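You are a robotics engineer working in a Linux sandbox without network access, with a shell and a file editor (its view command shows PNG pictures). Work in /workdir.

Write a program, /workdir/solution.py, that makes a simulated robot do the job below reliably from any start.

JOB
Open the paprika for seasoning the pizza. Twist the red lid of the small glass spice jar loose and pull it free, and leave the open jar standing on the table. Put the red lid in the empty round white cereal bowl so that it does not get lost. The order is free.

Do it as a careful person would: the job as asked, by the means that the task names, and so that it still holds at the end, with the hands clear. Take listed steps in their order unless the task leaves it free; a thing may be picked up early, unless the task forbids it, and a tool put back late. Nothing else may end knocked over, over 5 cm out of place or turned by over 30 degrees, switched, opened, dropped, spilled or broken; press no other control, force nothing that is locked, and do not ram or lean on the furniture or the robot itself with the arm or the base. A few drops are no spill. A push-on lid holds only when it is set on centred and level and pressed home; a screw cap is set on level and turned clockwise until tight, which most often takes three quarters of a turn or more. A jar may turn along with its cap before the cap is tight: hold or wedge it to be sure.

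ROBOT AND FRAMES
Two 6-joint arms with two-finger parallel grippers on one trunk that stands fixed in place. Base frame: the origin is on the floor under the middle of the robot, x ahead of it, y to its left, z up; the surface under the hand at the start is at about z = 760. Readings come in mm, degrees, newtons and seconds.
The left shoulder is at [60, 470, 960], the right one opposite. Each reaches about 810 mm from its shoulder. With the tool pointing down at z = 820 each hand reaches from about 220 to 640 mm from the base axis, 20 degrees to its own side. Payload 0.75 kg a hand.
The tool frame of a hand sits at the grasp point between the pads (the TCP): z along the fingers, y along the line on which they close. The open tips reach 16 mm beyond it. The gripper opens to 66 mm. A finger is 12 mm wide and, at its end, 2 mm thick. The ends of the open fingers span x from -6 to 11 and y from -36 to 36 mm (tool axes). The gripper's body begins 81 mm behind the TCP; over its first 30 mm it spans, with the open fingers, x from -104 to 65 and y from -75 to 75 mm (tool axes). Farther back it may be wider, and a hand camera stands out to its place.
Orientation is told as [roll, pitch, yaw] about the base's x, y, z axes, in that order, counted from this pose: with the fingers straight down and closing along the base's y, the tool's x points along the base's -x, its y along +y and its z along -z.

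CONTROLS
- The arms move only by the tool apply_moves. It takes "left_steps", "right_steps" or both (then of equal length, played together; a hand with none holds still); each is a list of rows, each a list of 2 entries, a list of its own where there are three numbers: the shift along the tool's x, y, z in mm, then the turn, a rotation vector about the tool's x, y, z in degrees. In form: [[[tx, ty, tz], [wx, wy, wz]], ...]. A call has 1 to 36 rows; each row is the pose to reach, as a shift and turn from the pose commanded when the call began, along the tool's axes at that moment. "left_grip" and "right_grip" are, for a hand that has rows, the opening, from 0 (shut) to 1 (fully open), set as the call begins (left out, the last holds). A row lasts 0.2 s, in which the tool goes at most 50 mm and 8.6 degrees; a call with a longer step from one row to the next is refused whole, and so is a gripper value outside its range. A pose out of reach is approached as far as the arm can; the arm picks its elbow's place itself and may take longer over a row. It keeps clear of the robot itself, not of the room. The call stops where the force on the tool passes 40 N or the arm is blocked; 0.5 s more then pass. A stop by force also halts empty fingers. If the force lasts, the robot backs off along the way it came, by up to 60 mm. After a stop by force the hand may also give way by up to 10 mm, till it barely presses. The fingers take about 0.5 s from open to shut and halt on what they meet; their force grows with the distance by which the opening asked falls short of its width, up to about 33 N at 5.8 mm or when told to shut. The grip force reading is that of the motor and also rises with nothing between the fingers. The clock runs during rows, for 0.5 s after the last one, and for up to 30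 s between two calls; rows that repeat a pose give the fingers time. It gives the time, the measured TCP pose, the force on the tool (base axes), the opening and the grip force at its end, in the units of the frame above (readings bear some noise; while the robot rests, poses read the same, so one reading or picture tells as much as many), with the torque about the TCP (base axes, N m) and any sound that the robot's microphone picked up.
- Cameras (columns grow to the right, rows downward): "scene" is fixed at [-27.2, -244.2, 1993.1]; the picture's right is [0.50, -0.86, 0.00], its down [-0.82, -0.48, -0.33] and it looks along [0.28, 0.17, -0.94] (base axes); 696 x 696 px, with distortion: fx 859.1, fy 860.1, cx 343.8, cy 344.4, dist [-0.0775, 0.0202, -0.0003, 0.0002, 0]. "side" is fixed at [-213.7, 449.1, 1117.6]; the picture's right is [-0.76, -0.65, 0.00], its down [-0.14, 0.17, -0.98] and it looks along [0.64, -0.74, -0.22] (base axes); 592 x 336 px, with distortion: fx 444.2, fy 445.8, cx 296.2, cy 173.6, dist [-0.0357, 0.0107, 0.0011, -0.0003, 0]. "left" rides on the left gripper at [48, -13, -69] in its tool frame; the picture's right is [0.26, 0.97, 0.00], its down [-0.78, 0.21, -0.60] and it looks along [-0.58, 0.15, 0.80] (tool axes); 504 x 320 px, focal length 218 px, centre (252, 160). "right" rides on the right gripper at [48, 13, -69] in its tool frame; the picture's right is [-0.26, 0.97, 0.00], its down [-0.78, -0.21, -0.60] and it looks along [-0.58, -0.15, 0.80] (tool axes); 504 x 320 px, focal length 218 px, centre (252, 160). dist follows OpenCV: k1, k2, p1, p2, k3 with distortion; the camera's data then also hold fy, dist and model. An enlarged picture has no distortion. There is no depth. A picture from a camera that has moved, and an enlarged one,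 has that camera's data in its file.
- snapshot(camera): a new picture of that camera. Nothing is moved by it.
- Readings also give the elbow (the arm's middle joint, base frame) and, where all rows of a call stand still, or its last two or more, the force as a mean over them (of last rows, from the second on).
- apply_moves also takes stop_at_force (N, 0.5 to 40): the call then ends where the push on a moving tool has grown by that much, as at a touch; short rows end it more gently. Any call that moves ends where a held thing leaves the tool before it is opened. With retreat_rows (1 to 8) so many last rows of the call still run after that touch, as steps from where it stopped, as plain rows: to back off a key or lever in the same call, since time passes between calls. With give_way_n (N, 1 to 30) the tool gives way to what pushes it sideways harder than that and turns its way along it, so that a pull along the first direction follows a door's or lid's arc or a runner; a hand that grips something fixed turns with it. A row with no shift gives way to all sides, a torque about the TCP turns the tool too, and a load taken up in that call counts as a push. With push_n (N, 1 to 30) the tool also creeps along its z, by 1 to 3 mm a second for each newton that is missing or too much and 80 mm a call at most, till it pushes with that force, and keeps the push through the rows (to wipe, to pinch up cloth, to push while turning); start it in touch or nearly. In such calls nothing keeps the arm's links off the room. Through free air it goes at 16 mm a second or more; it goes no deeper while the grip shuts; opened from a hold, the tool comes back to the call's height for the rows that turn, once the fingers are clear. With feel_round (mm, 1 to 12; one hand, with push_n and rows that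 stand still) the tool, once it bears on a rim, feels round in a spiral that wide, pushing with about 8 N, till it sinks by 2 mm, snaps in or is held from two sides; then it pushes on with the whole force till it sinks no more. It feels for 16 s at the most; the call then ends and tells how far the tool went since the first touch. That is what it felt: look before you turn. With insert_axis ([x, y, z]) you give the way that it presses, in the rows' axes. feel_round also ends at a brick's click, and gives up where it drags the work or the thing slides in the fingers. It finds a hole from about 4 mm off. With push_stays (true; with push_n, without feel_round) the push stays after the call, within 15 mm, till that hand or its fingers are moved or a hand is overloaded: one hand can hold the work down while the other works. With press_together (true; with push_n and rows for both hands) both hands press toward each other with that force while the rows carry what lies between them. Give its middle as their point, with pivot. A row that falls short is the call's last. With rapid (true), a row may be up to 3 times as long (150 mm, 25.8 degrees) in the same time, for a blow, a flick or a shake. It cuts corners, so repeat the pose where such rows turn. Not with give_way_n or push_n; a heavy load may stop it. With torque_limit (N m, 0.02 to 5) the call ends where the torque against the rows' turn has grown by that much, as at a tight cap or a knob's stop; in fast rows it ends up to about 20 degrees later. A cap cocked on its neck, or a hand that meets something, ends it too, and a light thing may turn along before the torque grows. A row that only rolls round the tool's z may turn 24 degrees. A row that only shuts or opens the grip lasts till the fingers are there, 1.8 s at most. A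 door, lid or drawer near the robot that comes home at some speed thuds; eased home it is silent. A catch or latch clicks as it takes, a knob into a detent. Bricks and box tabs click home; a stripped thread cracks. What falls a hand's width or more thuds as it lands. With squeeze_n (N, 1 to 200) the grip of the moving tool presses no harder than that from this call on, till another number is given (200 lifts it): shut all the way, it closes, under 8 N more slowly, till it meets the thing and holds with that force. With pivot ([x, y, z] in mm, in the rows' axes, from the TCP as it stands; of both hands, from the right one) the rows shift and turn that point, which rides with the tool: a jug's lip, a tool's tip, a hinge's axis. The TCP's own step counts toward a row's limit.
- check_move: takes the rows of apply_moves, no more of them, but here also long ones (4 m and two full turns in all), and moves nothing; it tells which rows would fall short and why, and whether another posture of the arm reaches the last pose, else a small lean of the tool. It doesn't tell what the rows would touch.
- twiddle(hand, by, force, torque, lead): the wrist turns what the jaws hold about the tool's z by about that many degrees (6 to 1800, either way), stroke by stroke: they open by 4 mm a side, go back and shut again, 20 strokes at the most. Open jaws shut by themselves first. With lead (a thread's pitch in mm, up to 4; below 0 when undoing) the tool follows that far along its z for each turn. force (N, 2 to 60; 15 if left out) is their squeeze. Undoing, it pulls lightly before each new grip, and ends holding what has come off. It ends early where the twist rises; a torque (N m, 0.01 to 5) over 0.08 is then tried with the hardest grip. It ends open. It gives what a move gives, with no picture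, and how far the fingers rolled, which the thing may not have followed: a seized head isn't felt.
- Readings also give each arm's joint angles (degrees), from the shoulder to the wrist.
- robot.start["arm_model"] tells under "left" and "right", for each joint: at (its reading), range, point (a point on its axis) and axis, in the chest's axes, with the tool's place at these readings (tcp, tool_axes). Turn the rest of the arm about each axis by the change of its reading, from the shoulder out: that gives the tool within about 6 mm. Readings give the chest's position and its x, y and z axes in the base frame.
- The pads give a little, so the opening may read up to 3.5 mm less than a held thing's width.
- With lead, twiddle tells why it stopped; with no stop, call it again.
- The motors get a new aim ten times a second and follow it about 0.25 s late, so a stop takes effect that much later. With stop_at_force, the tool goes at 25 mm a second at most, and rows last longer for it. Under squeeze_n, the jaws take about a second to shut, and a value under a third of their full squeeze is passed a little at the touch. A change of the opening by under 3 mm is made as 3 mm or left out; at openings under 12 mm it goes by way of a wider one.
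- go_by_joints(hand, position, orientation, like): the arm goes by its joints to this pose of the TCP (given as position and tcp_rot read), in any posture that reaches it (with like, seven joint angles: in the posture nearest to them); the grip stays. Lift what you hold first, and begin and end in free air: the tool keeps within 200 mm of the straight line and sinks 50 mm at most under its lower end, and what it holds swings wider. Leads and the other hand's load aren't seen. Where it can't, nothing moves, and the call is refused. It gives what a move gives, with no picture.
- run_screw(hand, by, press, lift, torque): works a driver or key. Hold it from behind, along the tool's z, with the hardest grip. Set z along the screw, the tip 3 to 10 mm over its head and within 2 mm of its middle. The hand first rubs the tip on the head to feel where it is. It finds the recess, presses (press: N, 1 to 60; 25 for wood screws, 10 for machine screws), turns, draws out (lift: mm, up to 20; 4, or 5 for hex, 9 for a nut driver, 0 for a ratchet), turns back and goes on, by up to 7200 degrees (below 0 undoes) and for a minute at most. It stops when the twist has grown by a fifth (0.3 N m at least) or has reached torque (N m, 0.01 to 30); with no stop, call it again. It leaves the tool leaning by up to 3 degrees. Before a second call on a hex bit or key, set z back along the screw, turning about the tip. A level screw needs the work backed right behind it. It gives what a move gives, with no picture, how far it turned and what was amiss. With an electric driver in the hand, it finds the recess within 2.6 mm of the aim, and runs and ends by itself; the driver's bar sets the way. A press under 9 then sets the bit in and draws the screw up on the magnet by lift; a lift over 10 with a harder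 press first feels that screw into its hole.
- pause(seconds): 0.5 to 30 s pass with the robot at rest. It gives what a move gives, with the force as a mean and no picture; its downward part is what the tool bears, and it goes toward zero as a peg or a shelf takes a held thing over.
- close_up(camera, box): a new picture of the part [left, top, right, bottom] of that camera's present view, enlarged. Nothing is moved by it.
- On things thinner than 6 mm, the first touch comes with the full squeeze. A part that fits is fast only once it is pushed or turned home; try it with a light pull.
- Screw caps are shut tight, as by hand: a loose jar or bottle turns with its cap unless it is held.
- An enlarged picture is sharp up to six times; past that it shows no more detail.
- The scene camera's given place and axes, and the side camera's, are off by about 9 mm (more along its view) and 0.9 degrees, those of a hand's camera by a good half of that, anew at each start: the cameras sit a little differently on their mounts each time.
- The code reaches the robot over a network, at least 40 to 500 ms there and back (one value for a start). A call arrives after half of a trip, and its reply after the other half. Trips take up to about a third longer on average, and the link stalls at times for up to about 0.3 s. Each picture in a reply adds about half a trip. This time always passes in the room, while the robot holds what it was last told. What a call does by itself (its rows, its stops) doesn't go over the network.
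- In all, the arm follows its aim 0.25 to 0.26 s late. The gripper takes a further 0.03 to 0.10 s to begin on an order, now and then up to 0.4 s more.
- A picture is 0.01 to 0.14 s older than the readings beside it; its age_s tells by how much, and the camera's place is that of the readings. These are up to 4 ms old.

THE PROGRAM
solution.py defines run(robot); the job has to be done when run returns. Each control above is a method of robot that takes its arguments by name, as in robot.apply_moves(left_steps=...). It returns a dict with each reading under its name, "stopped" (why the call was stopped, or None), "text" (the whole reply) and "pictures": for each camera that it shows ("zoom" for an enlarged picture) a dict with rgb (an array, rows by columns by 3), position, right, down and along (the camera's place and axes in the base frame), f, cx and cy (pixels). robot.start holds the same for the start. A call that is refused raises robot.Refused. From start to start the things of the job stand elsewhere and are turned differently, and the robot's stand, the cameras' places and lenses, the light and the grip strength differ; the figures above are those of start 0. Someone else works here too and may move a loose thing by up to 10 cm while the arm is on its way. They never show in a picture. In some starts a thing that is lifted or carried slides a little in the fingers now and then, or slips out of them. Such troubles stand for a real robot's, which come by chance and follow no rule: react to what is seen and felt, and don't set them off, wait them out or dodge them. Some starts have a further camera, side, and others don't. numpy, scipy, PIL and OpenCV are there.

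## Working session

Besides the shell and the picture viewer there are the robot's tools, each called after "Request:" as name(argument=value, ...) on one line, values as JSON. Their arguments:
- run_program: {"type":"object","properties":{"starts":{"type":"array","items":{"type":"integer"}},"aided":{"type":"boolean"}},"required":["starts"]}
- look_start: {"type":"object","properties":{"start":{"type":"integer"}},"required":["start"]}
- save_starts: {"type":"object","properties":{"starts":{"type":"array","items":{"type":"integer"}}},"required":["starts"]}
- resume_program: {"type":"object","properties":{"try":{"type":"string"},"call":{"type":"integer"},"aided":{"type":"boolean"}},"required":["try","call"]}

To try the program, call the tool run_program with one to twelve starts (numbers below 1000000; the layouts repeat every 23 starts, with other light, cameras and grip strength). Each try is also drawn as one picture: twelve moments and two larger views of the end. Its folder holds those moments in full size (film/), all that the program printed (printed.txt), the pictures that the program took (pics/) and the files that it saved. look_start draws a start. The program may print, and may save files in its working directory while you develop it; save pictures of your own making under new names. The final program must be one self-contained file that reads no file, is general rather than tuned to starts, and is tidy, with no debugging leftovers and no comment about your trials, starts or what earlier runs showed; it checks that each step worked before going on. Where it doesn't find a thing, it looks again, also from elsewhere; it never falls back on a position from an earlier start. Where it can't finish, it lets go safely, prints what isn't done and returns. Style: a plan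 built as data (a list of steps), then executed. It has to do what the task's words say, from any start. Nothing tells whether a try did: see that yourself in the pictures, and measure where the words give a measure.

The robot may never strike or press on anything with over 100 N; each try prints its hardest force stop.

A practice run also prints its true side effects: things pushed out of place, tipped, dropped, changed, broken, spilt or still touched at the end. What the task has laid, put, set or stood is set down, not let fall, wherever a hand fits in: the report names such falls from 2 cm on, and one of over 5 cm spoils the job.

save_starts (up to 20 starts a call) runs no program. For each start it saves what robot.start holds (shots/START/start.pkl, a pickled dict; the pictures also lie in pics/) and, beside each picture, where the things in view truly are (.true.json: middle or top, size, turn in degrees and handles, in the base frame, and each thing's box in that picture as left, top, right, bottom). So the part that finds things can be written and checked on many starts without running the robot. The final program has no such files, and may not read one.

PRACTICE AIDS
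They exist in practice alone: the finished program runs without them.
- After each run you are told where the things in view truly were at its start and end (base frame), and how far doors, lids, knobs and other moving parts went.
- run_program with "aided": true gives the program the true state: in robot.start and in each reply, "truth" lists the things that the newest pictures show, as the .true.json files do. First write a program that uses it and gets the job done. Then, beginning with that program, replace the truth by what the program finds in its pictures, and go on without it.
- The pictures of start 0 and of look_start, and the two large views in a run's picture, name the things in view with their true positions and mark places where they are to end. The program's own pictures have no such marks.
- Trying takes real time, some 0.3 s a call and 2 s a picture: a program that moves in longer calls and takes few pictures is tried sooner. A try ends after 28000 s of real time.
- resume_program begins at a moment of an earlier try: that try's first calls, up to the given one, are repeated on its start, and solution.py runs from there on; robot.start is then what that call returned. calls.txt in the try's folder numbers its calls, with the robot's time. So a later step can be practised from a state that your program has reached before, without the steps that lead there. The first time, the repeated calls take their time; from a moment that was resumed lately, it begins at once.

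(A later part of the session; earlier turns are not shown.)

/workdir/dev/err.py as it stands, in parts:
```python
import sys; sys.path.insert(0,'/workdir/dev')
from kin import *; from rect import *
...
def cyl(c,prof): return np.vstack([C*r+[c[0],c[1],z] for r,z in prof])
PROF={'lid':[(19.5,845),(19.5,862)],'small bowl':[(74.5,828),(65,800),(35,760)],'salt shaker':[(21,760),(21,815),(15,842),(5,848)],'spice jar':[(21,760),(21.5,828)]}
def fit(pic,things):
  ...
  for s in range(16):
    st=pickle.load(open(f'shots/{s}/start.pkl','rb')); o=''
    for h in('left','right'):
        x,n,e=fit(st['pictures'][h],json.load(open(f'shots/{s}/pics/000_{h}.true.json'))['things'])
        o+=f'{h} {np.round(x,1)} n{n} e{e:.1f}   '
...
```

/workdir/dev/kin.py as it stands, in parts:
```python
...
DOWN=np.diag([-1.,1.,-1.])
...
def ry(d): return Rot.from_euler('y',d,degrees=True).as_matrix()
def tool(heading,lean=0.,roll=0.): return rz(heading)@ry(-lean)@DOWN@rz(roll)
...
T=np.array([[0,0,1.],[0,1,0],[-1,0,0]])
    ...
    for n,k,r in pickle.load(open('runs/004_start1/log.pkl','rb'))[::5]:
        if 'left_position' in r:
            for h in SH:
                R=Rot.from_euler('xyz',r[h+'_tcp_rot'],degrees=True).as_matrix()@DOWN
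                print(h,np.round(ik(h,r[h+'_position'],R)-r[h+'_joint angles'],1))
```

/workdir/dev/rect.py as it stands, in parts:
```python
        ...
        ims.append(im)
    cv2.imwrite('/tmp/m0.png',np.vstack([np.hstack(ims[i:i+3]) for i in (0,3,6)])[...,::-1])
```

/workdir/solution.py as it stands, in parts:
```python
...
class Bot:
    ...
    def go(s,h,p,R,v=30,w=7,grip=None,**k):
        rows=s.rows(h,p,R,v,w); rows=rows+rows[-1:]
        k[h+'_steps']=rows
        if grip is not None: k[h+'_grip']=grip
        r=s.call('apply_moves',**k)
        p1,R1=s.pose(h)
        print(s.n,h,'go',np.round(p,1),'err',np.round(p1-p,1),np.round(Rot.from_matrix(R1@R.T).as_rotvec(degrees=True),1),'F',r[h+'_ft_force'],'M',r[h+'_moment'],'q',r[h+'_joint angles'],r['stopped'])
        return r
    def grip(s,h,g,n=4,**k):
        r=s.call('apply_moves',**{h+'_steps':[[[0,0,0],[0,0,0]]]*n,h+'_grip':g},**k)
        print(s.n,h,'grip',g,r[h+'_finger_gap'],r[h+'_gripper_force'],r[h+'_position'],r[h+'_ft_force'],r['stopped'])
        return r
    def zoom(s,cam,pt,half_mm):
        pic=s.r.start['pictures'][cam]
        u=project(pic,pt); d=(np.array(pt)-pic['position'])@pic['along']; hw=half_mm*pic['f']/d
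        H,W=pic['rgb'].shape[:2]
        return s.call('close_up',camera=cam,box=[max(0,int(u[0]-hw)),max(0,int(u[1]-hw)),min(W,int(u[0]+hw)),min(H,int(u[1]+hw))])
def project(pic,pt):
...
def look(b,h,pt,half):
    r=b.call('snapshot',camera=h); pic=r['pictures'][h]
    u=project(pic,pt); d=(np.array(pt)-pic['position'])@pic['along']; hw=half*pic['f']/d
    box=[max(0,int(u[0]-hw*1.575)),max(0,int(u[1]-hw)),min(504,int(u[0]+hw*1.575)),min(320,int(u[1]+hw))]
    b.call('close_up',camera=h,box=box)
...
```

```bash
cd /workdir; cat > dev/fing.py <<'E'
import sys; sys.path.insert(0,'/workdir/dev')
from kin import *; from rect import *
from scipy.optimize import least_squares
from scipy.ndimage import map_coordinates, gaussian_filter
def toolcam(st,h):
    pic=st['pictures'][h]; R=Rot.from_euler('xyz',st[h+'_tcp_rot'],degrees=True).as_matrix()@DOWN
    return R.T@(pic['position']-st[h+'_position']),np.array([R.T@pic[k] for k in('right','down','along')])
data=[]
for s in range(40):
    st=pickle.load(open(f'shots/{s}/start.pkl','rb'))
    for h in('left','right'): data.append((s,h,st['pictures'][h],*toolcam(st,h)))
NOM={}
for h in('left','right'):
    c=np.mean([d[3] for d in data if d[1]==h],0); A=np.mean([d[4] for d in data if d[1]==h],0)
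    u,_,v=np.linalg.svd(A); NOM[h]=(c,u@v); print(h,c.round(2),(u@v).round(4).tolist())
def segs(m):
    xa,xb,g,t,s1,s2,so,si=m; out=[]
    for sg in(-1,1):
        P1=np.array([xa,g+t,16]);P2=np.array([xa,g,16]);P3=np.array([xb,g,16])
        for a,b,n in((P1+np.array([s1,so,-1])*20,P1+np.array([s1,so,-1])*2,10),(P2*.8+P3*.2,P2*.2+P3*.8,5),(P3+np.array([-s2,si,-1])*2,P3+np.array([-s2,si,-1])*24,10)):
            out.append((np.linspace(a,b,n)*[1,sg,1],sg))
    return out
def pr(h,P,t,w=np.zeros(3)):
    c,A=NOM[h]; q=(P-c-t)@Rot.from_rotvec(w,degrees=True).as_matrix()@A.T
    return q[...,:2]/q[...,2:]*217.8+[252,160]
def pts(h,m,t,w=np.zeros(3)):
    U=[];N=[]
    for P,sg in segs(m):
        u=pr(h,P,t,w); d=u[-1]-u[0]; d/=np.linalg.norm(d); n=np.array([d[1],-d[0]])*-sg
        U.append(u);N.append(np.tile(n,(len(u),1)))
    return np.vstack(U),np.vstack(N)
def samp(I,u): return map_coordinates(I,[u[...,1]-.5,u[...,0]-.5],order=1,mode='nearest')
def edges(I,U,N,r):
    s=np.arange(-r,r+.01,.25); v=samp(I,U[:,None]+N[:,None]*s[None,:,None])
    g=v[:,4:]-v[:,:-4]; k=g.argmax(1); 
    return U+N*s[2:-2][k][:,None], g.max(1)
m=np.array([6.5,-1.5,33,2,.3,.3,.38,.08])
ts=[];Is=[]
for s,h,pic,_,_ in data:
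    I=gaussian_filter(pic['rgb'][...,0].astype(float),.6); Is.append(I)
    L=np.log(I+20); U,N=pts(h,m,np.zeros(3)); P=np.vstack([p for p,_ in segs(m)])
    g=np.arange(-10,10.1,1); G=np.stack(np.meshgrid(g,g,g),-1).reshape(-1,3)
    u=pr(h,P[None],G[:,None]); sc=np.minimum(samp(L,u+2*N)-samp(L,u-2*N),.8).mean(1)
    ts.append(G[sc.argmax()])
ts=np.array(ts,float); ws=np.zeros_like(ts)
for it,r in enumerate((5,4,3,2.5)):
    E=[]
    for i,d in enumerate(data):
        U,N=pts(d[1],m,ts[i],ws[i]); E.append(edges(Is[i],U,N,r)[0])
    def res(x):
        mm=x[:8]; t=x[8:].reshape(-1,6); o=[]
        for i,d in enumerate(data):
            U,N=pts(d[1],mm,t[i,:3],t[i,3:]); o.append(np.r_[((E[i]-U)*N).sum(1)/.3,t[i,:3]/3,t[i,3:]/.3])
        return np.r_[np.concatenate(o),(mm[3]-2)*10]
    from scipy.sparse import lil_matrix
    S=lil_matrix((56*80+1,8+480)); S[:,:8]=1
    for i in range(80): S[56*i:56*i+56,8+6*i:14+6*i]=1
    sol=least_squares(res,np.r_[m,np.hstack([ts,ws]).ravel()],jac_sparsity=S,loss='soft_l1',x_scale='jac',max_nfev=25)
    m=sol.x[:8]; x=sol.x[8:].reshape(-1,6); ts,ws=x[:,:3],x[:,3:]
    print(m.round(3),ts.mean(0).round(2),ts.std(0).round(2),ws.std(0).round(2),np.median(abs(sol.fun[:-1].reshape(80,56)[:,:50]))*.3)
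print(abs(ts).max(0), (np.median(abs(sol.fun[:-1].reshape(80,56)[:,:50]),1)*.3).round(2))
ims=[]
for i in (0,1,4,5,10,11):
    im=cv2.resize(data[i][2]['rgb'][70:200,120:400],None,fx=3,fy=3,interpolation=cv2.INTER_CUBIC)
    for u in pts(data[i][1],m,ts[i],ws[i])[0]: cv2.circle(im,tuple(np.round((u-[120,70])*3-.5).astype(int)),1,(0,255,0),-1)
    ims.append(im)
cv2.imwrite('/tmp/m0.png',np.vstack([np.hstack(ims[i:i+2]) for i in (0,2)])[...,::-1])
E
time python3 dev/fing.py
```

```text
left [ 47.63 -12.73 -68.83] [[0.256, 0.9667, 0.0001], [-0.7759, 0.2056, -0.5964], [-0.5765, 0.1526, 0.8027]]
right [ 47.85  12.74 -69.79] [[-0.2561, 0.9666, 0.0003], [-0.7759, -0.2054, -0.5965], [-0.5766, -0.153, 0.8026]]
[ 7.383 -2.229 32.852  2.29   0.227  0.334  0.362  0.085] [-0.65 -0.67 -0.9 ] [4.03 2.4  4.44] [0.22 0.18 0.31] 0.15557484158430554
[ 8.727 -0.785 32.249  2.096  0.21   0.345  0.411  0.091] [-0.19 -0.6   0.64] [3.98 2.3  4.36] [0.28 0.22 0.35] 0.17080346202826208
[ 8.757 -0.781 32.268  2.027  0.211  0.342  0.407  0.089] [-0.15 -0.61  0.61] [3.97 2.32 4.35] [0.25 0.24 0.33] 0.16844492555038418
[ 8.763 -0.768 32.269  2.009  0.209  0.344  0.413  0.09 ] [-0.14 -0.6   0.62] [3.96 2.32 4.36] [0.24 0.24 0.34] 0.19946066140764174
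[ 9.51635139  7.43802979 10.45775346] [0.06 0.21 0.21 0.22 0.21 0.04 0.2  0.21 0.21 0.2  0.14 0.21 0.22 0.21
 0.13 0.19 0.22 0.21 0.18 0.19 0.19 0.21 0.21 0.23 0.17 0.18 0.05 0.23
 0.22 0.16 0.21 0.2  0.22 0.2  0.18 0.24 0.23 0.23 0.19 0.19 0.19 0.23
 0.19 0.22 0.19 0.19 0.18 0.21 0.24 0.19 0.18 0.03 0.17 0.19 0.2  0.19
 0.21 0.23 0.23 0.18 0.13 0.11 0.15 0.21 0.2  0.22 0.25 0.15 0.2  0.23
 0.22 0.06 0.09 0.21 0.24 0.23 0.18 0.2  0.2  0.18]
real	0m26.529s
user	0m26.406s
sys	0m0.285s
```

View /tmp/m0.png

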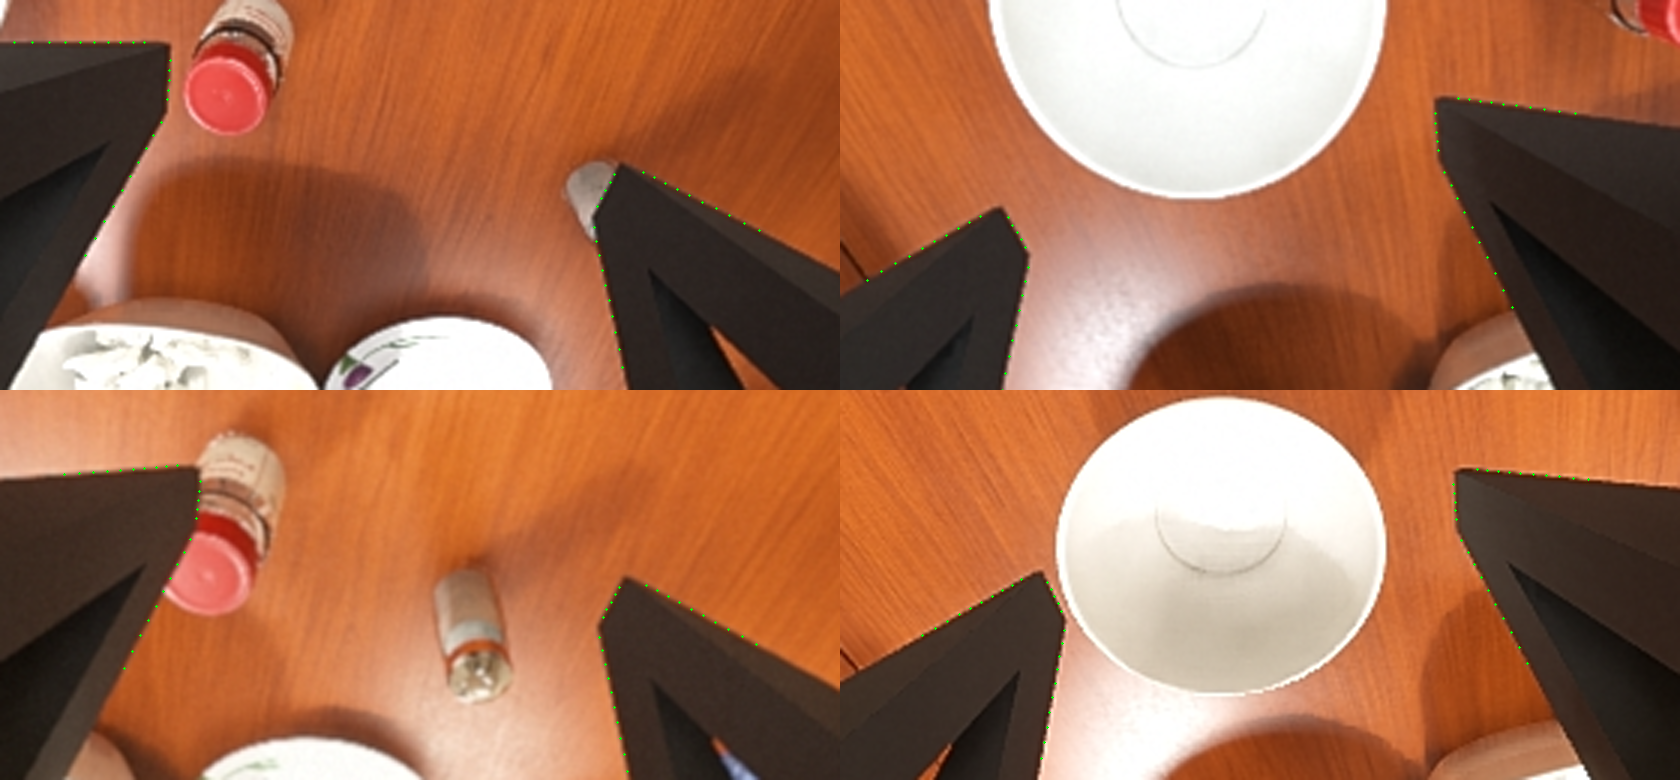

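```bash
cd /workdir; cat > dev/col.py <<'E'
import sys; sys.path.insert(0,'/workdir/dev')
from kin import *; from rect import *
def hue(rgb):
    f=cv2.GaussianBlur(rgb.astype(np.float32),(0,0),.8); R,G,B=f[...,0],f[...,1],f[...,2]
    ch=R-np.minimum(G,B); return (G-B)/np.maximum(ch,1),ch/np.maximum(R,1),R
ims=[];cs=[]
for s in range(40):
    st=pickle.load(open(f'shots/{s}/start.pkl','rb')); o=f'{s:2d} '
    R=Rot.from_euler('xyz',st['left_tcp_rot'],degrees=True).as_matrix()@DOWN
    cs.append(R.T@(st['pictures']['left']['position']-st['left_position']))
    for c in('scene','left','right','side'):
        pic=st['pictures'][c]; h,sat,V=hue(pic['rgb'])
        t=[t for t in json.load(open(f'shots/{s}/pics/000_{c}.true.json'))['things'] if t['name']=='lid' and 'box' in t]
        if not t: o+=' '*42; continue
        l,tp,r,b=t[0]['box']; w=r-l; hh=b-tp
        sl=np.s_[tp+hh//4:b-hh//4,l+w//4:r-w//4]
        m=(sat>.4)&(h>.15); 
        o+=f'{c[:2]} lid h{np.median(h[sl]):5.2f} s{np.median(sat[sl]):.2f} tab {np.percentile(h[m],10):.2f} {np.median(h[m]):.2f} | '
        if c=='scene' and s<24:
            cx,cy=(l+r)//2,(tp+b)//2
            p=cv2.getRectSubPix(pic['rgb'],(70,70),(cx,cy)); q=cv2.getRectSubPix(np.clip(128+h*400,0,255).astype(np.uint8),(70,70),(cx,cy))
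            ims.append(cv2.resize(np.hstack([p,np.dstack([q]*3)]),None,fx=2,fy=2))
    if s%2==0: print(o)
print(np.std(cs,0))
cv2.imwrite('/tmp/m0.png',np.vstack([np.hstack(ims[i:i+6]) for i in range(0,24,6)])[...,::-1])
E
python3 dev/col.py
```

```text
 0 sc lid h 0.06 s0.71 tab 0.30 0.35 | le lid h 0.04 s0.67 tab 0.29 0.33 | ri lid h 0.05 s0.74 tab 0.29 0.33 | si lid h 0.04 s0.73 tab 0.25 0.31 | 
 2 sc lid h 0.05 s0.60 tab 0.33 0.38 | le lid h 0.09 s0.56 tab 0.34 0.38 | ri lid h 0.08 s0.71 tab 0.32 0.35 | si lid h 0.08 s0.75 tab 0.30 0.36 | 
 4 sc lid h 0.08 s0.78 tab 0.30 0.36 | le lid h 0.07 s0.58 tab 0.34 0.39 |                                           si lid h 0.07 s0.73 tab 0.30 0.37 | 
 6 sc lid h 0.05 s0.71 tab 0.30 0.34 | le lid h 0.03 s0.66 tab 0.30 0.34 |                                           si lid h 0.06 s0.72 tab 0.28 0.33 | 
 8 sc lid h 0.08 s0.48 tab 0.34 0.38 | le lid h 0.06 s0.59 tab 0.30 0.34 | ri lid h 0.07 s0.64 tab 0.30 0.34 | si lid h 0.08 s0.82 tab 0.23 0.33 | 
10 sc lid h 0.10 s0.64 tab 0.32 0.38 | le lid h 0.09 s0.74 tab 0.31 0.35 | ri lid h 0.10 s0.86 tab 0.30 0.35 | si lid h 0.10 s0.83 tab 0.33 0.48 | 
12 sc lid h 0.08 s0.76 tab 0.30 0.32 | le lid h 0.09 s0.71 tab 0.33 0.37 | ri lid h 0.09 s0.77 tab 0.32 0.36 | si lid h 0.08 s0.81 tab 0.25 0.33 | 
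14 sc lid h 0.09 s0.58 tab 0.31 0.35 |                                           ri lid h 0.06 s0.50 tab 0.34 0.39 | si lid h 0.07 s0.78 tab 0.30 0.34 | 
16 sc lid h 0.07 s0.72 tab 0.31 0.34 | le lid h 0.07 s0.65 tab 0.32 0.36 |                                           si lid h 0.07 s0.77 tab 0.30 0.34 | 
18 sc lid h 0.07 s0.77 tab 0.30 0.35 | le lid h 0.06 s0.48 tab 0.34 0.40 | ri lid h 0.09 s0.68 tab 0.32 0.38 | si lid h 0.06 s0.77 tab 0.32 0.36 | 
20 sc lid h 0.06 s0.73 tab 0.30 0.34 | le lid h 0.08 s0.56 tab 0.32 0.36 | ri lid h 0.07 s0.71 tab 0.31 0.35 | si lid h 0.08 s0.81 tab 0.24 0.32 | 
22 sc lid h 0.09 s0.84 tab 0.23 0.32 | le lid h 0.10 s0.74 tab 0.32 0.36 |                                           si lid h 0.09 s0.79 tab 0.17 0.33 | 
24 sc lid h 0.06 s0.74 tab 0.29 0.34 | le lid h 0.06 s0.73 tab 0.29 0.33 | ri lid h 0.06 s0.79 tab 0.29 0.33 | si lid h 0.08 s0.77 tab 0.20 0.33 | 
26 sc lid h 0.08 s0.77 tab 0.30 0.34 | le lid h 0.10 s0.57 tab 0.35 0.40 |                                           si lid h 0.08 s0.79 tab 0.32 0.35 | 
28 sc lid h 0.14 s0.51 tab 0.30 0.34 | le lid h 0.09 s0.76 tab 0.32 0.36 | ri lid h 0.08 s0.79 tab 0.31 0.34 | si lid h 0.09 s0.78 tab 0.30 0.34 | 
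30 sc lid h 0.07 s0.75 tab 0.30 0.33 | le lid h 0.09 s0.56 tab 0.30 0.34 | ri lid h 0.05 s0.84 tab 0.27 0.32 | si lid h 0.07 s0.79 tab 0.28 0.32 | 
32 sc lid h 0.02 s0.65 tab 0.29 0.34 | le lid h 0.03 s0.69 tab 0.27 0.34 | ri lid h 0.04 s0.79 tab 0.27 0.32 | si lid h 0.05 s0.80 tab 0.28 0.32 | 
34 sc lid h 0.06 s0.54 tab 0.31 0.40 | le lid h 0.06 s0.48 tab 0.30 0.35 |                                           si lid h 0.07 s0.74 tab 0.27 0.35 | 
36 sc lid h 0.06 s0.54 tab 0.30 0.33 | le lid h 0.06 s0.64 tab 0.30 0.34 | ri lid h 0.07 s0.75 tab 0.29 0.33 | si lid h 0.08 s0.72 tab 0.25 0.30 | 
38 sc lid h 0.07 s0.78 tab 0.29 0.32 | le lid h 0.08 s0.52 tab 0.29 0.33 |                                           si lid h 0.06 s0.82 tab 0.25 0.29 | 
[0.86112476 0.86361683 0.16912751]
```

View /tmp/m0.png

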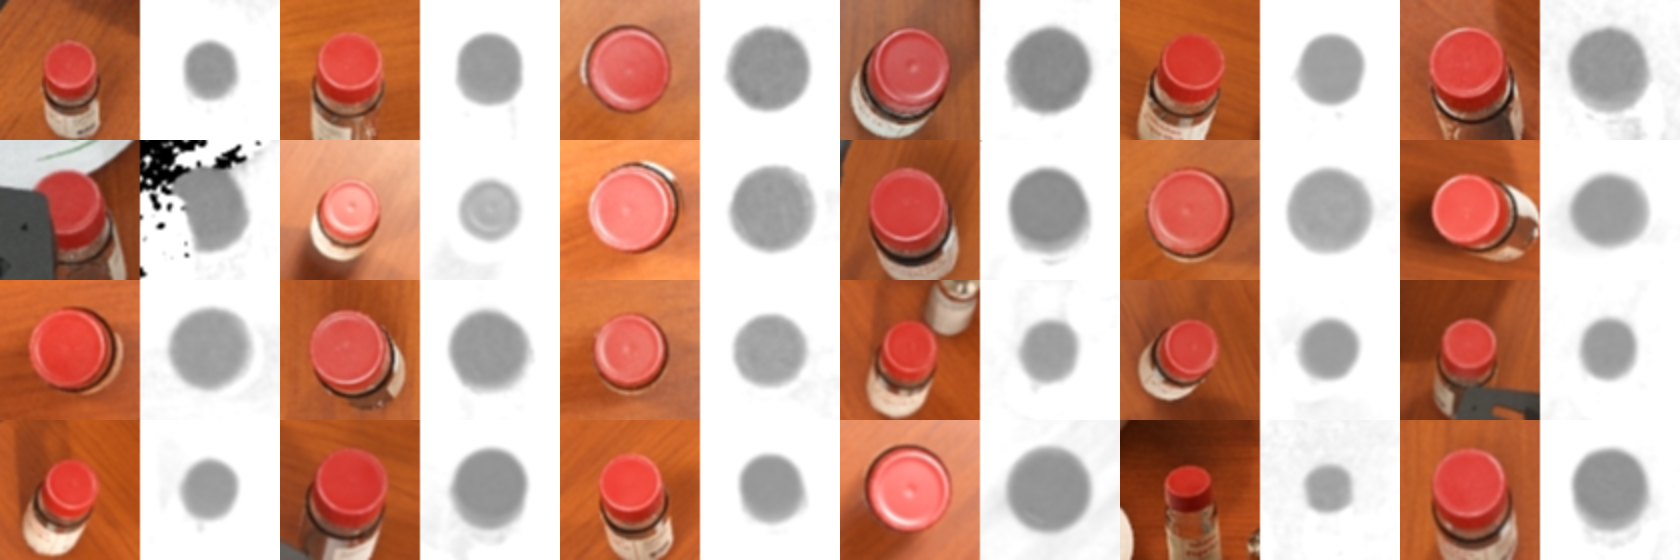

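```bash
cd /workdir; cat > dev/hh.py <<'E'
import sys; sys.path.insert(0,'/workdir/dev')
from kin import *
from scipy.spatial import cKDTree
def box(x,y,z,step=5):
    g=[np.linspace(a,b,max(2,int(np.ceil((b-a)/step))+1)) for a,b in(x,y,z)]
    return np.stack(np.meshgrid(*g),-1).reshape(-1,3)
def hand(side,gap):
    P=[]
    for z in np.arange(16,-73,-4):
        d=16-z; x0=max(-30,-1.5-.36*d); x1=min(27,8+.28*d); y0=gap/2+.09*d; y1=gap/2+min(28,2+.42*d)
        for s in(-1,1): P.append(box((x0,x1),(y0,y1),(z,z))*[1,s,1])
    P+=[box((-22,17),(-77,77),(-103,-72)),box((-36,28),(-45,45),(-105,-98)),box((38,63),(2,24),(-97,-72))*[1,side,1],box((15,40),(2,15),(-97,-85))*[1,side,1],
        box((-42,17),(-30,30),(-140,-90)),box((-45,25),(-40,40),(-235,-140),10),box((-75,-40),(-15,15),(-142,-120))]
    P.append(box((-24,24),(-22,22),(-13,13))@ry(25).T+[-92,0,-121])
    return np.vstack(P)
if __name__=='__main__':
  print(np.round(box((-24,24),(0,0),(-13,13),99)@ry(25).T+[-92,0,-121]))
  H=hand(-1,43); Tw=hand(1,52)
  rel=np.arange(60,301,15)
  for tilt,zg in((15,810),(22,800),(30,797),(38,797)):
    t=cKDTree(H@tool(0,90-tilt).T+[0,0,zg])
    print('tilt',tilt,'low',round((H@tool(0,90-tilt).T)[:,2].min()+zg)); print('      ',' '.join(f'{r:4d}' for r in rel))
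    for lean in(0,10,20,30,40,50):
        print(f'{lean:6d}',' '.join(f'{t.query(Tw@tool(r,lean).T+[0,0,862])[0].min():4.0f}' for r in rel))
E
python3 dev/hh.py
```

```text
[[-119.    0. -123.]
 [-108.    0.  -99.]
 [ -76.    0. -143.]
 [ -65.    0. -119.]
 [-119.    0. -123.]
 [-108.    0.  -99.]
 [ -76.    0. -143.]
 [ -65.    0. -119.]]
tilt 15 low 768
         60   75   90  105  120  135  150  165  180  195  210  225  240  255  270  285  300
     0    1    1    1    1    1   10   13   11   13   11   13   10    1    1    1    1    1
    10    1    0    1    1    7   13   14   17   21   17   14   13    7    1    1    0    1
    20    0    0    1    2   13   12   14   16   20   16   14   12   13    2    1    0    0
    30    0    0    0   14   14   12   13   16   20   16   13   12   14   14    0    0    0
    40    1    0    8   14   14   13   12   15   19   15   12   13   14   14    8    0    1
    50    1    1   11   12   13   13   12   14   18   14   12   13   13   12   11    1    1
tilt 22 low 769
         60   75   90  105  120  135  150  165  180  195  210  225  240  255  270  285  300
     0    1    0    1    0    1    1    5   12   17   12    5    1    1    0    1    0    1
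    10    1    0    0    1    1    4   16   20   25   20   16    4    1    1    0    0    1
    20    0    1    1    1    3   15   16   19   24   19   16   15    3    1    1    1    0
    30    0    0    1    2   14   14   16   19   23   19   16   14   14    2    1    0    0
    40    1    1    2   13   16   15   15   19   23   19   15   15   16   13    2    1    1
    50    1    1   10   13   15   15   15   18   22   18   15   15   15   13   10    1    1
tilt 30 low 778
         60   75   90  105  120  135  150  165  180  195  210  225  240  255  270  285  300
     0    0    0    0    0    0    1    1    1    3    1    1    1    0    0    0    0    0
    10    0    0    0    1    1    1    2    9   15    9    2    1    1    1    0    0    0
    20    0    0    0    1    1    3   12   15   21   15   12    3    1    1    0    0    0
    30    0    1    1    1    7   11   12   14   20   14   12   11    7    1    1    1    0
    40    0    0    1    8   11   11   12   14   19   14   12   11   11    8    1    0    0
    50    0    1    5    7   10   11   11   14   19   14   11   11   10    7    5    1    0
tilt 38 low 781
         60   75   90  105  120  135  150  165  180  195  210  225  240  255  270  285  300
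     0    0    0    0    0    0    0    0    0    0    0    0    0    0    0    0    0    0
    10    0    0    0    0    0    0    0    1    2    1    0    0    0    0    0    0    0
    20    0    0    0    1    1    1    2    5   11    5    2    1    1    1    0    0    0
    30    0    0    0    0    2    6    7    8   13    8    7    6    2    0    0    0    0
    40    0    0    1    1    3    5    6    7   12    7    6    5    3    1    1    0    0
    50    1    0    1    0    2    5    6    7   12    7    6    5    2    0    1    0    1
```

```bash
cd /workdir; cat > dev/core0.py <<'E'
import math, pickle
import cv2
import numpy as np
from scipy.ndimage import map_coordinates
from scipy.optimize import least_squares
from scipy.spatial.transform import Rotation

UP=np.array([0,0,1.]); DOWN=np.diag([-1.,1.,-1.])
def turn(axis,d): return Rotation.from_euler(axis,d,degrees=True).as_matrix()
def tool(heading,lean=0.): return turn('z',heading)@turn('y',-lean)@DOWN
def rotvec(R): return Rotation.from_matrix(R).as_rotvec(degrees=True)
SH={'left':np.array([60,470,960.]),'right':np.array([60,-470,960.])}
M={'left':-1,'right':1}
L1,L2,L3,OFF=305.9,300.,199.7,11.23
T=np.array([[0,0,1.],[0,1,0],[-1,0,0]])
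def ik(h,p,R):
    w=np.array(p)-R[:,2]*L3-SH[h]; r=math.hypot(w[0],w[1]); d=np.linalg.norm(w)
    if d>L1+L2-0.5: return None
    a=math.degrees(math.atan2(w[1],w[0]))
    up=math.degrees(math.atan2(w[2],r)+math.acos((L1*L1+d*d-L2*L2)/(2*L1*d)))
    bend=180-math.degrees(math.acos((L1*L1+L2*L2-d*d)/(2*L1*L2)))
    A=(turn('z',a)@turn('y',bend-up)).T@R@T.T
    q5,q6,q7=Rotation.from_matrix(A).as_euler('XYX',degrees=True)
    if abs(q5)>110: q5,q6,q7=q5-math.copysign(180,q5),-q6,q7-math.copysign(180,q7)
    m=M[h]
    return np.array([m*a,90-up-OFF,0,bend+OFF,m*q5,q6,m*q7])

class View:
    def __init__(s,pic,shift=0.):
        s.rgb=pic['rgb']; s.eye=np.array(pic['position'],float)+shift
        s.axes=np.array([pic['right'],pic['down'],pic['along']],float)
        s.focal=np.array([pic['f'],pic.get('fy',pic['f'])]); s.centre=np.array([pic['cx'],pic['cy']])
        s.k=list(pic.get('dist',[0,0]))[:2]
        f=cv2.GaussianBlur(s.rgb.astype(np.float32),(0,0),.8); s.r,g,b=f[...,0],f[...,1],f[...,2]
        ch=s.r-np.minimum(g,b); s.hue=(g-b)/np.maximum(ch,1); s.sat=ch/np.maximum(s.r,1)
    def project(s,P):
        q=(P-s.eye)@s.axes.T; u=q[...,:2]/np.maximum(q[...,2:],1.); r2=np.minimum((u*u).sum(-1,keepdims=True),2)
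        return u*(1+s.k[0]*r2+s.k[1]*r2*r2)*s.focal+s.centre
    def ray(s,px):
        d=(np.array(px,float)-s.centre)/s.focal; u=d
        for _ in range(4):
            r2=(u*u).sum(-1,keepdims=True); u=d/(1+s.k[0]*r2+s.k[1]*r2*r2)
        return u@s.axes[:2]+s.axes[2]
def sample(I,u): return map_coordinates(I,[u[...,1]-.5,u[...,0]-.5],order=1,mode='nearest')
def finger_edges():
    xa,xb,g=8.2,-1.4,32.6
    a=np.array([xa,g+2,16]); b=np.array([xa,g,16]); c=np.array([xb,g,16]); da=np.array([.21,.41,-1]); dc=np.array([-.344,.09,-1])
    runs=[np.linspace(a+20*da,a+2*da,10),np.linspace(.8*b+.2*c,.2*b+.8*c,10),np.linspace(c+2*dc,c+24*dc,10)]
    return np.array([r*[1,s,1] for s in(-1,1) for r in runs])
def calibrate(view,p,R):
    P=finger_edges()@R.T+p; u=view.project(P); d=u[:,-1]-u[:,0]; d/=np.linalg.norm(d,axis=1,keepdims=True)
    N=np.repeat(d[:,::-1]*[1,-1]*np.repeat([1,-1],3)[:,None],10,0); P=P.reshape(-1,3)
    L=np.log(view.r+20); g=np.arange(-14,14.1,1.); G=np.stack(np.meshgrid(g,g[4:-4],g),-1).reshape(-1,3)@R.T
    u=view.project(P[None]-G[:,None]); t=G[np.minimum(sample(L,u+2*N)-sample(L,u-2*N),.8).mean(1).argmax()]
    for reach in(4,2.5):
        U=view.project(P-t); s=np.arange(-reach,reach+.01,.25); v=sample(view.r,U[:,None]+N[:,None]*s[:,None])
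        gr=v[:,4:]-v[:,:-4]; E=U+N*s[2:-2][gr.argmax(1)][:,None]
        sol=least_squares(lambda x:((E-view.project(P-x))*N).sum(1),t,loss='soft_l1',f_scale=.4); t=sol.x
    return R.T@t,np.mean(abs(sol.fun)<.8)
A=np.linspace(0,2*np.pi,48,endpoint=False); RING=np.stack([np.cos(A),np.sin(A),0*A],1)
LID=np.vstack([RING*r+[0,0,z] for r,z in((19.4,-9),(19.4,7),(18,9))])
def fit_lid(view,near,R=np.eye(3)):
    mask=((view.hue<.2)&(view.sat>.3)&(view.r>45)).astype(np.uint8)
    mask=cv2.morphologyEx(mask,cv2.MORPH_OPEN,np.ones((3,3),np.uint8))
    H,W=mask.shape; out=[]
    for c in cv2.findContours(mask,cv2.RETR_EXTERNAL,cv2.CHAIN_APPROX_NONE)[0]:
        if cv2.contourArea(c)<150: continue
        u=c[:,0]+.5; mid=u.mean(0); o=u-mid; o/=np.linalg.norm(o,axis=1,keepdims=True)
        free=(u>2).all(1)&(u<[W-2,H-2]).all(1)&(sample(view.sat,u+3*o)>.15)
        if free.sum()<20: continue
        u=u[free]+.5*o[free]
        def res(x):
            sup=(view.project(LID@R.T+x)@RING[:,:2].T).max(0)
            return (u@RING[:,:2].T-sup).max(1)
        x0=view.eye+view.ray(mid)*20*view.focal[0]/math.sqrt(cv2.contourArea(c)/math.pi)
        if np.linalg.norm(x0-near)>150: continue
        sol=least_squares(res,x0,loss='cauchy',f_scale=.7)
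        out.append((np.linalg.norm(sol.x-near),sol.x,np.mean(abs(sol.fun)<1.2),free.mean()))
    return min(out,key=lambda t:t[0])[1:] if out else None

LOG=[]
class Bot:
    def __init__(s,robot):
        s.r=robot; s.last=robot.start; s.n=0; s.cmd={h:s.pose(h) for h in SH}; s.cal={}
        LOG.append(('start',{},robot.start))
    def pose(s,h):
        return np.array(s.last[h+'_position']), turn('xyz',s.last[h+'_tcp_rot'])@DOWN
    def call(s,name,**k):
        r=getattr(s.r,name)(**k); s.n+=1
        if 'left_position' in r: s.last=r
        LOG.append((name,k,r)); return r
    def show(s,h,tag):
        r=s.last; p1,R1=s.pose(h); p,R=s.cmd[h]
        print(s.n,h[0],tag,'at',p1,'err',np.round(p1-p,1),np.round(rotvec(R1@R.T),1),'F',r[h+'_ft_force'],'M',r[h+'_moment'],'gap',r[h+'_finger_gap'],r['stopped'] or '',r.get('sound',''))
    def go(s,h,p,R,v=25,w=6,grip=None,hold=2,tag='go',**k):
        p=np.array(p,float); p0,R0=s.cmd[h]; d=R0.T@(p-p0); rv=rotvec(R0.T@R)
        n=max(1,math.ceil(np.linalg.norm(d)/v),math.ceil(np.linalg.norm(rv)/w))
        rows=[[(d*i/n).tolist(),(rv*i/n).tolist()] for i in range(1,n+1)]
        k[h+'_steps']=rows+rows[-1:]*hold
        if grip is not None: k[h+'_grip']=grip
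        r=s.call('apply_moves',**k); s.cmd[h]=(p,R); s.show(h,tag)
        if r['stopped']: s.cmd[h]=s.pose(h)
        return r
    def joints(s,h,p,R):
        q=ik(h,p,R); r=s.call('go_by_joints',hand=h,position=list(map(float,p)),orientation=Rotation.from_matrix(R@DOWN).as_euler('xyz',degrees=True).tolist(),like=q.tolist())
        s.cmd[h]=(np.array(p,float),R); s.show(h,'joints'); print('   q',q.round(),r[h+'_joint angles']); return r
    def grip(s,h,g,**k): return s.go(h,*s.cmd[h],grip=g,hold=4,tag='grip',**k)
    def look(s,h):
        s.call('pause',seconds=.5)
        pic=s.call('snapshot',camera=h)['pictures'][h]; p,R=s.pose(h)
        if h not in s.cal:
            s.cal[h],q=calibrate(View(pic),p,R); print('cal',h,s.cal[h].round(1),q)
        return View(pic,R@s.cal[h])
    def lid(s,h,near):
        f=fit_lid(s.look(h),near); print('   lid',h,f[0].round(1),round(f[1],2),round(f[2],2),'tcp',s.pose(h)[0]); return f[0]
    def zoom(s,cam,pt,half):
        v=View(s.r.start['pictures'][cam]); u=v.project(np.array(pt,float)); hw=half*v.focal[0]/((pt-v.eye)@v.axes[2]); H,W=v.r.shape
        return s.call('close_up',camera=cam,box=[max(0,int(u[0]-hw)),max(0,int(u[1]-hw)),min(W,int(u[0]+hw)),min(H,int(u[1]+hw))])
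def truth(r,name):
    for t in r['truth']:
        if t['name']==name: return t
def dump(): pickle.dump(LOG,open('log.pkl','wb'))
def tr(b):
    r=b.call('snapshot',camera='side'); print('   TRUE',[(t['name'],t['centre'],t['yaw'],t['tilt']) for t in r['truth'] if t['name'] in('lid','spice jar')])
E
cat > dev/t1.py <<'E'
exec(open('/workdir/dev/core0.py').read())
log=pickle.load(open('runs/004_start1/log.pkl','rb')); cal={}
for n,k,r in log:
    if 'left_position' in r: last=r
    if n in('snapshot','close_up') and k['camera'] in SH:
        h=k['camera']; pic=list(r['pictures'].values())[0]; p=np.array(last[h+'_position']); R=turn('xyz',last[h+'_tcp_rot'])@DOWN
        if n=='snapshot': cal[h],q=calibrate(View(pic),p,R); print(h,'cal',cal[h].round(2),q)
        f=fit_lid(View(pic,R@cal[h]),np.array([338,48,854])); print('    ',n,p,f)
E
time python3 dev/t1.py
cat > dev/e3.py <<'E'
def run(robot):
    b=Bot(robot)
    J=np.array(truth(robot.start,'lid')['centre'])
    try:
        b.go('right',[330,-250,1030],tool(60))
        b.go('left',[330,200,1030],tool(-40))
        b.look('left'); b.look('right')
        Rh=tool(-70,68); z=Rh[:,2]
        b.joints('left',J-z*60+[0,0,60],Rh)
        L=b.lid('left',J)
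        b.go('left',L-z*60+[0,0,-10],Rh); L=b.lid('left',L)
        b.go('left',L-z*45+[0,0,-50],Rh); L=b.lid('left',L)
        b.go('left',L+[0,0,-52],Rh,v=12); b.look('left')
        b.grip('left',0); tr(b)
        Rt=tool(70,30); z=Rt[:,2]
        b.go('right',J-z*90+[0,0,20],Rt); L=b.lid('right',J)
        b.go('right',L-z*45,Rt); L=b.lid('right',L)
        b.go('right',L-z*15,Rt,v=10); L=b.lid('right',L)
        b.go('right',L-z*7,Rt,v=10); L=b.lid('right',L)
        print('grasp call',b.n)
        b.zoom('side',J,110)
        for k in range(6):
            b.grip('right',0); 
            Rt=tool(115,30)
            b.go('right',L-Rt[:,2]*7,Rt,w=4,tag='twist'); b.show('left','hold'); tr(b)
            if k==0: b.zoom('side',J,110)
            b.grip('right',.8)
            Rt=tool(70,30)
            b.go('right',L-Rt[:,2]*7,Rt,tag='back'); L=b.lid('right',L); b.go('right',L-Rt[:,2]*7,Rt)
        b.zoom('side',J,110)
    finally:
        dump()
E
cat dev/core0.py dev/e3.py > solution.py
```

```text
left cal [-3.49  0.91  7.75] 0.6
     snapshot [338.1  47.2 979.4] (array([332.03066062,  45.03621112, 851.05089868]), np.float64(0.9121621621621622), np.float64(1.0))
     close_up [338.1  47.2 979.4] (array([331.63857452,  45.6694887 , 852.43982759]), np.float64(0.5791962174940898), np.float64(1.0))
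left cal [-4.7   1.12  8.08] 0.5166666666666667
     snapshot [337.6  47.7 928.8] (array([335.05004098,  45.7794228 , 852.04280413]), np.float64(0.7938144329896907), np.float64(1.0))
     close_up [337.6  47.7 928.8] (array([334.85232626,  46.03645555, 853.02776271]), np.float64(0.5658198614318707), np.float64(1.0))
left cal [-4.77  1.09  8.45] 0.45
     snapshot [337.9  49.6 890.2] (array([337.34328198,  46.73825899, 853.20052471]), np.float64(0.6785714285714286), np.float64(1.0))
     close_up [337.9  49.6 890.2] (array([337.25967658,  46.88018785, 853.742109  ]), np.float64(0.5810526315789474), np.float64(1.0))
left cal [-5.04  1.86  8.57] 0.43333333333333335
     snapshot [337.2  49.8 890.9] (array([336.66183096,  48.16125254, 853.76322617]), np.float64(0.624), np.float64(1.0))
     close_up [337.2  49.8 890.9] (array([335.89825372,  47.97810477, 855.88070224]), np.float64(0.6143667296786389), np.float64(1.0))
left cal [-4.97 -0.09  8.37] 0.43333333333333335
     snapshot [337.2  48.1 891.6] (array([335.56550398,  46.0648354 , 852.65053028]), np.float64(0.7795918367346939), np.float64(1.0))
     close_up [337.2  48.1 891.6] (array([335.5088896 ,  46.83032869, 853.97654385]), np.float64(0.6201232032854209), np.float64(1.0))
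right cal [ 3.53 -3.39 -2.09] 0.85
     snapshot [303.6 -83.2 949. ] (array([353.6638033 ,  42.0034367 , 853.43259569]), np.float64(1.0), np.float64(1.0))
     close_up [303.6 -83.2 949. ] (array([353.34490585,  41.97869449, 853.62748027]), np.float64(0.7868852459016393), np.float64(1.0))
right cal [ 3.44 -3.21 -2.14] 0.9666666666666667
     snapshot [313.9  -1.4 843.4] (array([351.15731456,  45.81190967, 847.26411029]), np.float64(0.5833333333333334), np.float64(1.0))
     close_up [313.9  -1.4 843.4] (array([356.1221    ,  57.10953822, 849.96275284]), np.float64(0.4748201438848921), np.float64(0.996415770609319))
real	0m2.034s
user	0m1.581s
sys	0m0.420s
```

```bash
cd /workdir; cat > dev/t1.py <<'E'
exec(open('/workdir/dev/core0.py').read())
log=pickle.load(open('runs/004_start1/log.pkl','rb')); cal={}; ims=[]
for n,k,r in log:
    if 'left_position' in r: last=r
    if n in('snapshot','close_up') and k['camera'] in SH:
        h=k['camera']; pic=list(r['pictures'].values())[0]; p=np.array(last[h+'_position']); R=turn('xyz',last[h+'_tcp_rot'])@DOWN
        if n=='snapshot': cal[h],q=calibrate(View(pic),p,R)
        v=View(pic,R@cal[h]); f=fit_lid(v,np.array([338,48,854]))
        im=v.rgb.copy(); mask=((v.hue<.2)&(v.sat>.3)&(v.r>45))
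        im[mask]=im[mask]//2+np.array([0,0,120],np.uint8)
        im=cv2.resize(im,None,fx=2,fy=2)
        cv2.polylines(im,[cv2.convexHull(np.round(v.project(LID+f[0])*2-.5).astype(np.int32))],True,(0,255,0))
        for u in v.project(finger_edges().reshape(-1,3)@R.T+p): cv2.circle(im,tuple(np.round(u*2-.5).astype(int)),1,(0,255,255),-1)
        ims.append(im[:,150:850])
cv2.imwrite('/tmp/m0.png',np.vstack([np.hstack([ims[4],ims[5]]),np.hstack(ims[-2:])])[...,::-1])
E
python3 dev/t1.py
```

```text
(no output)
```

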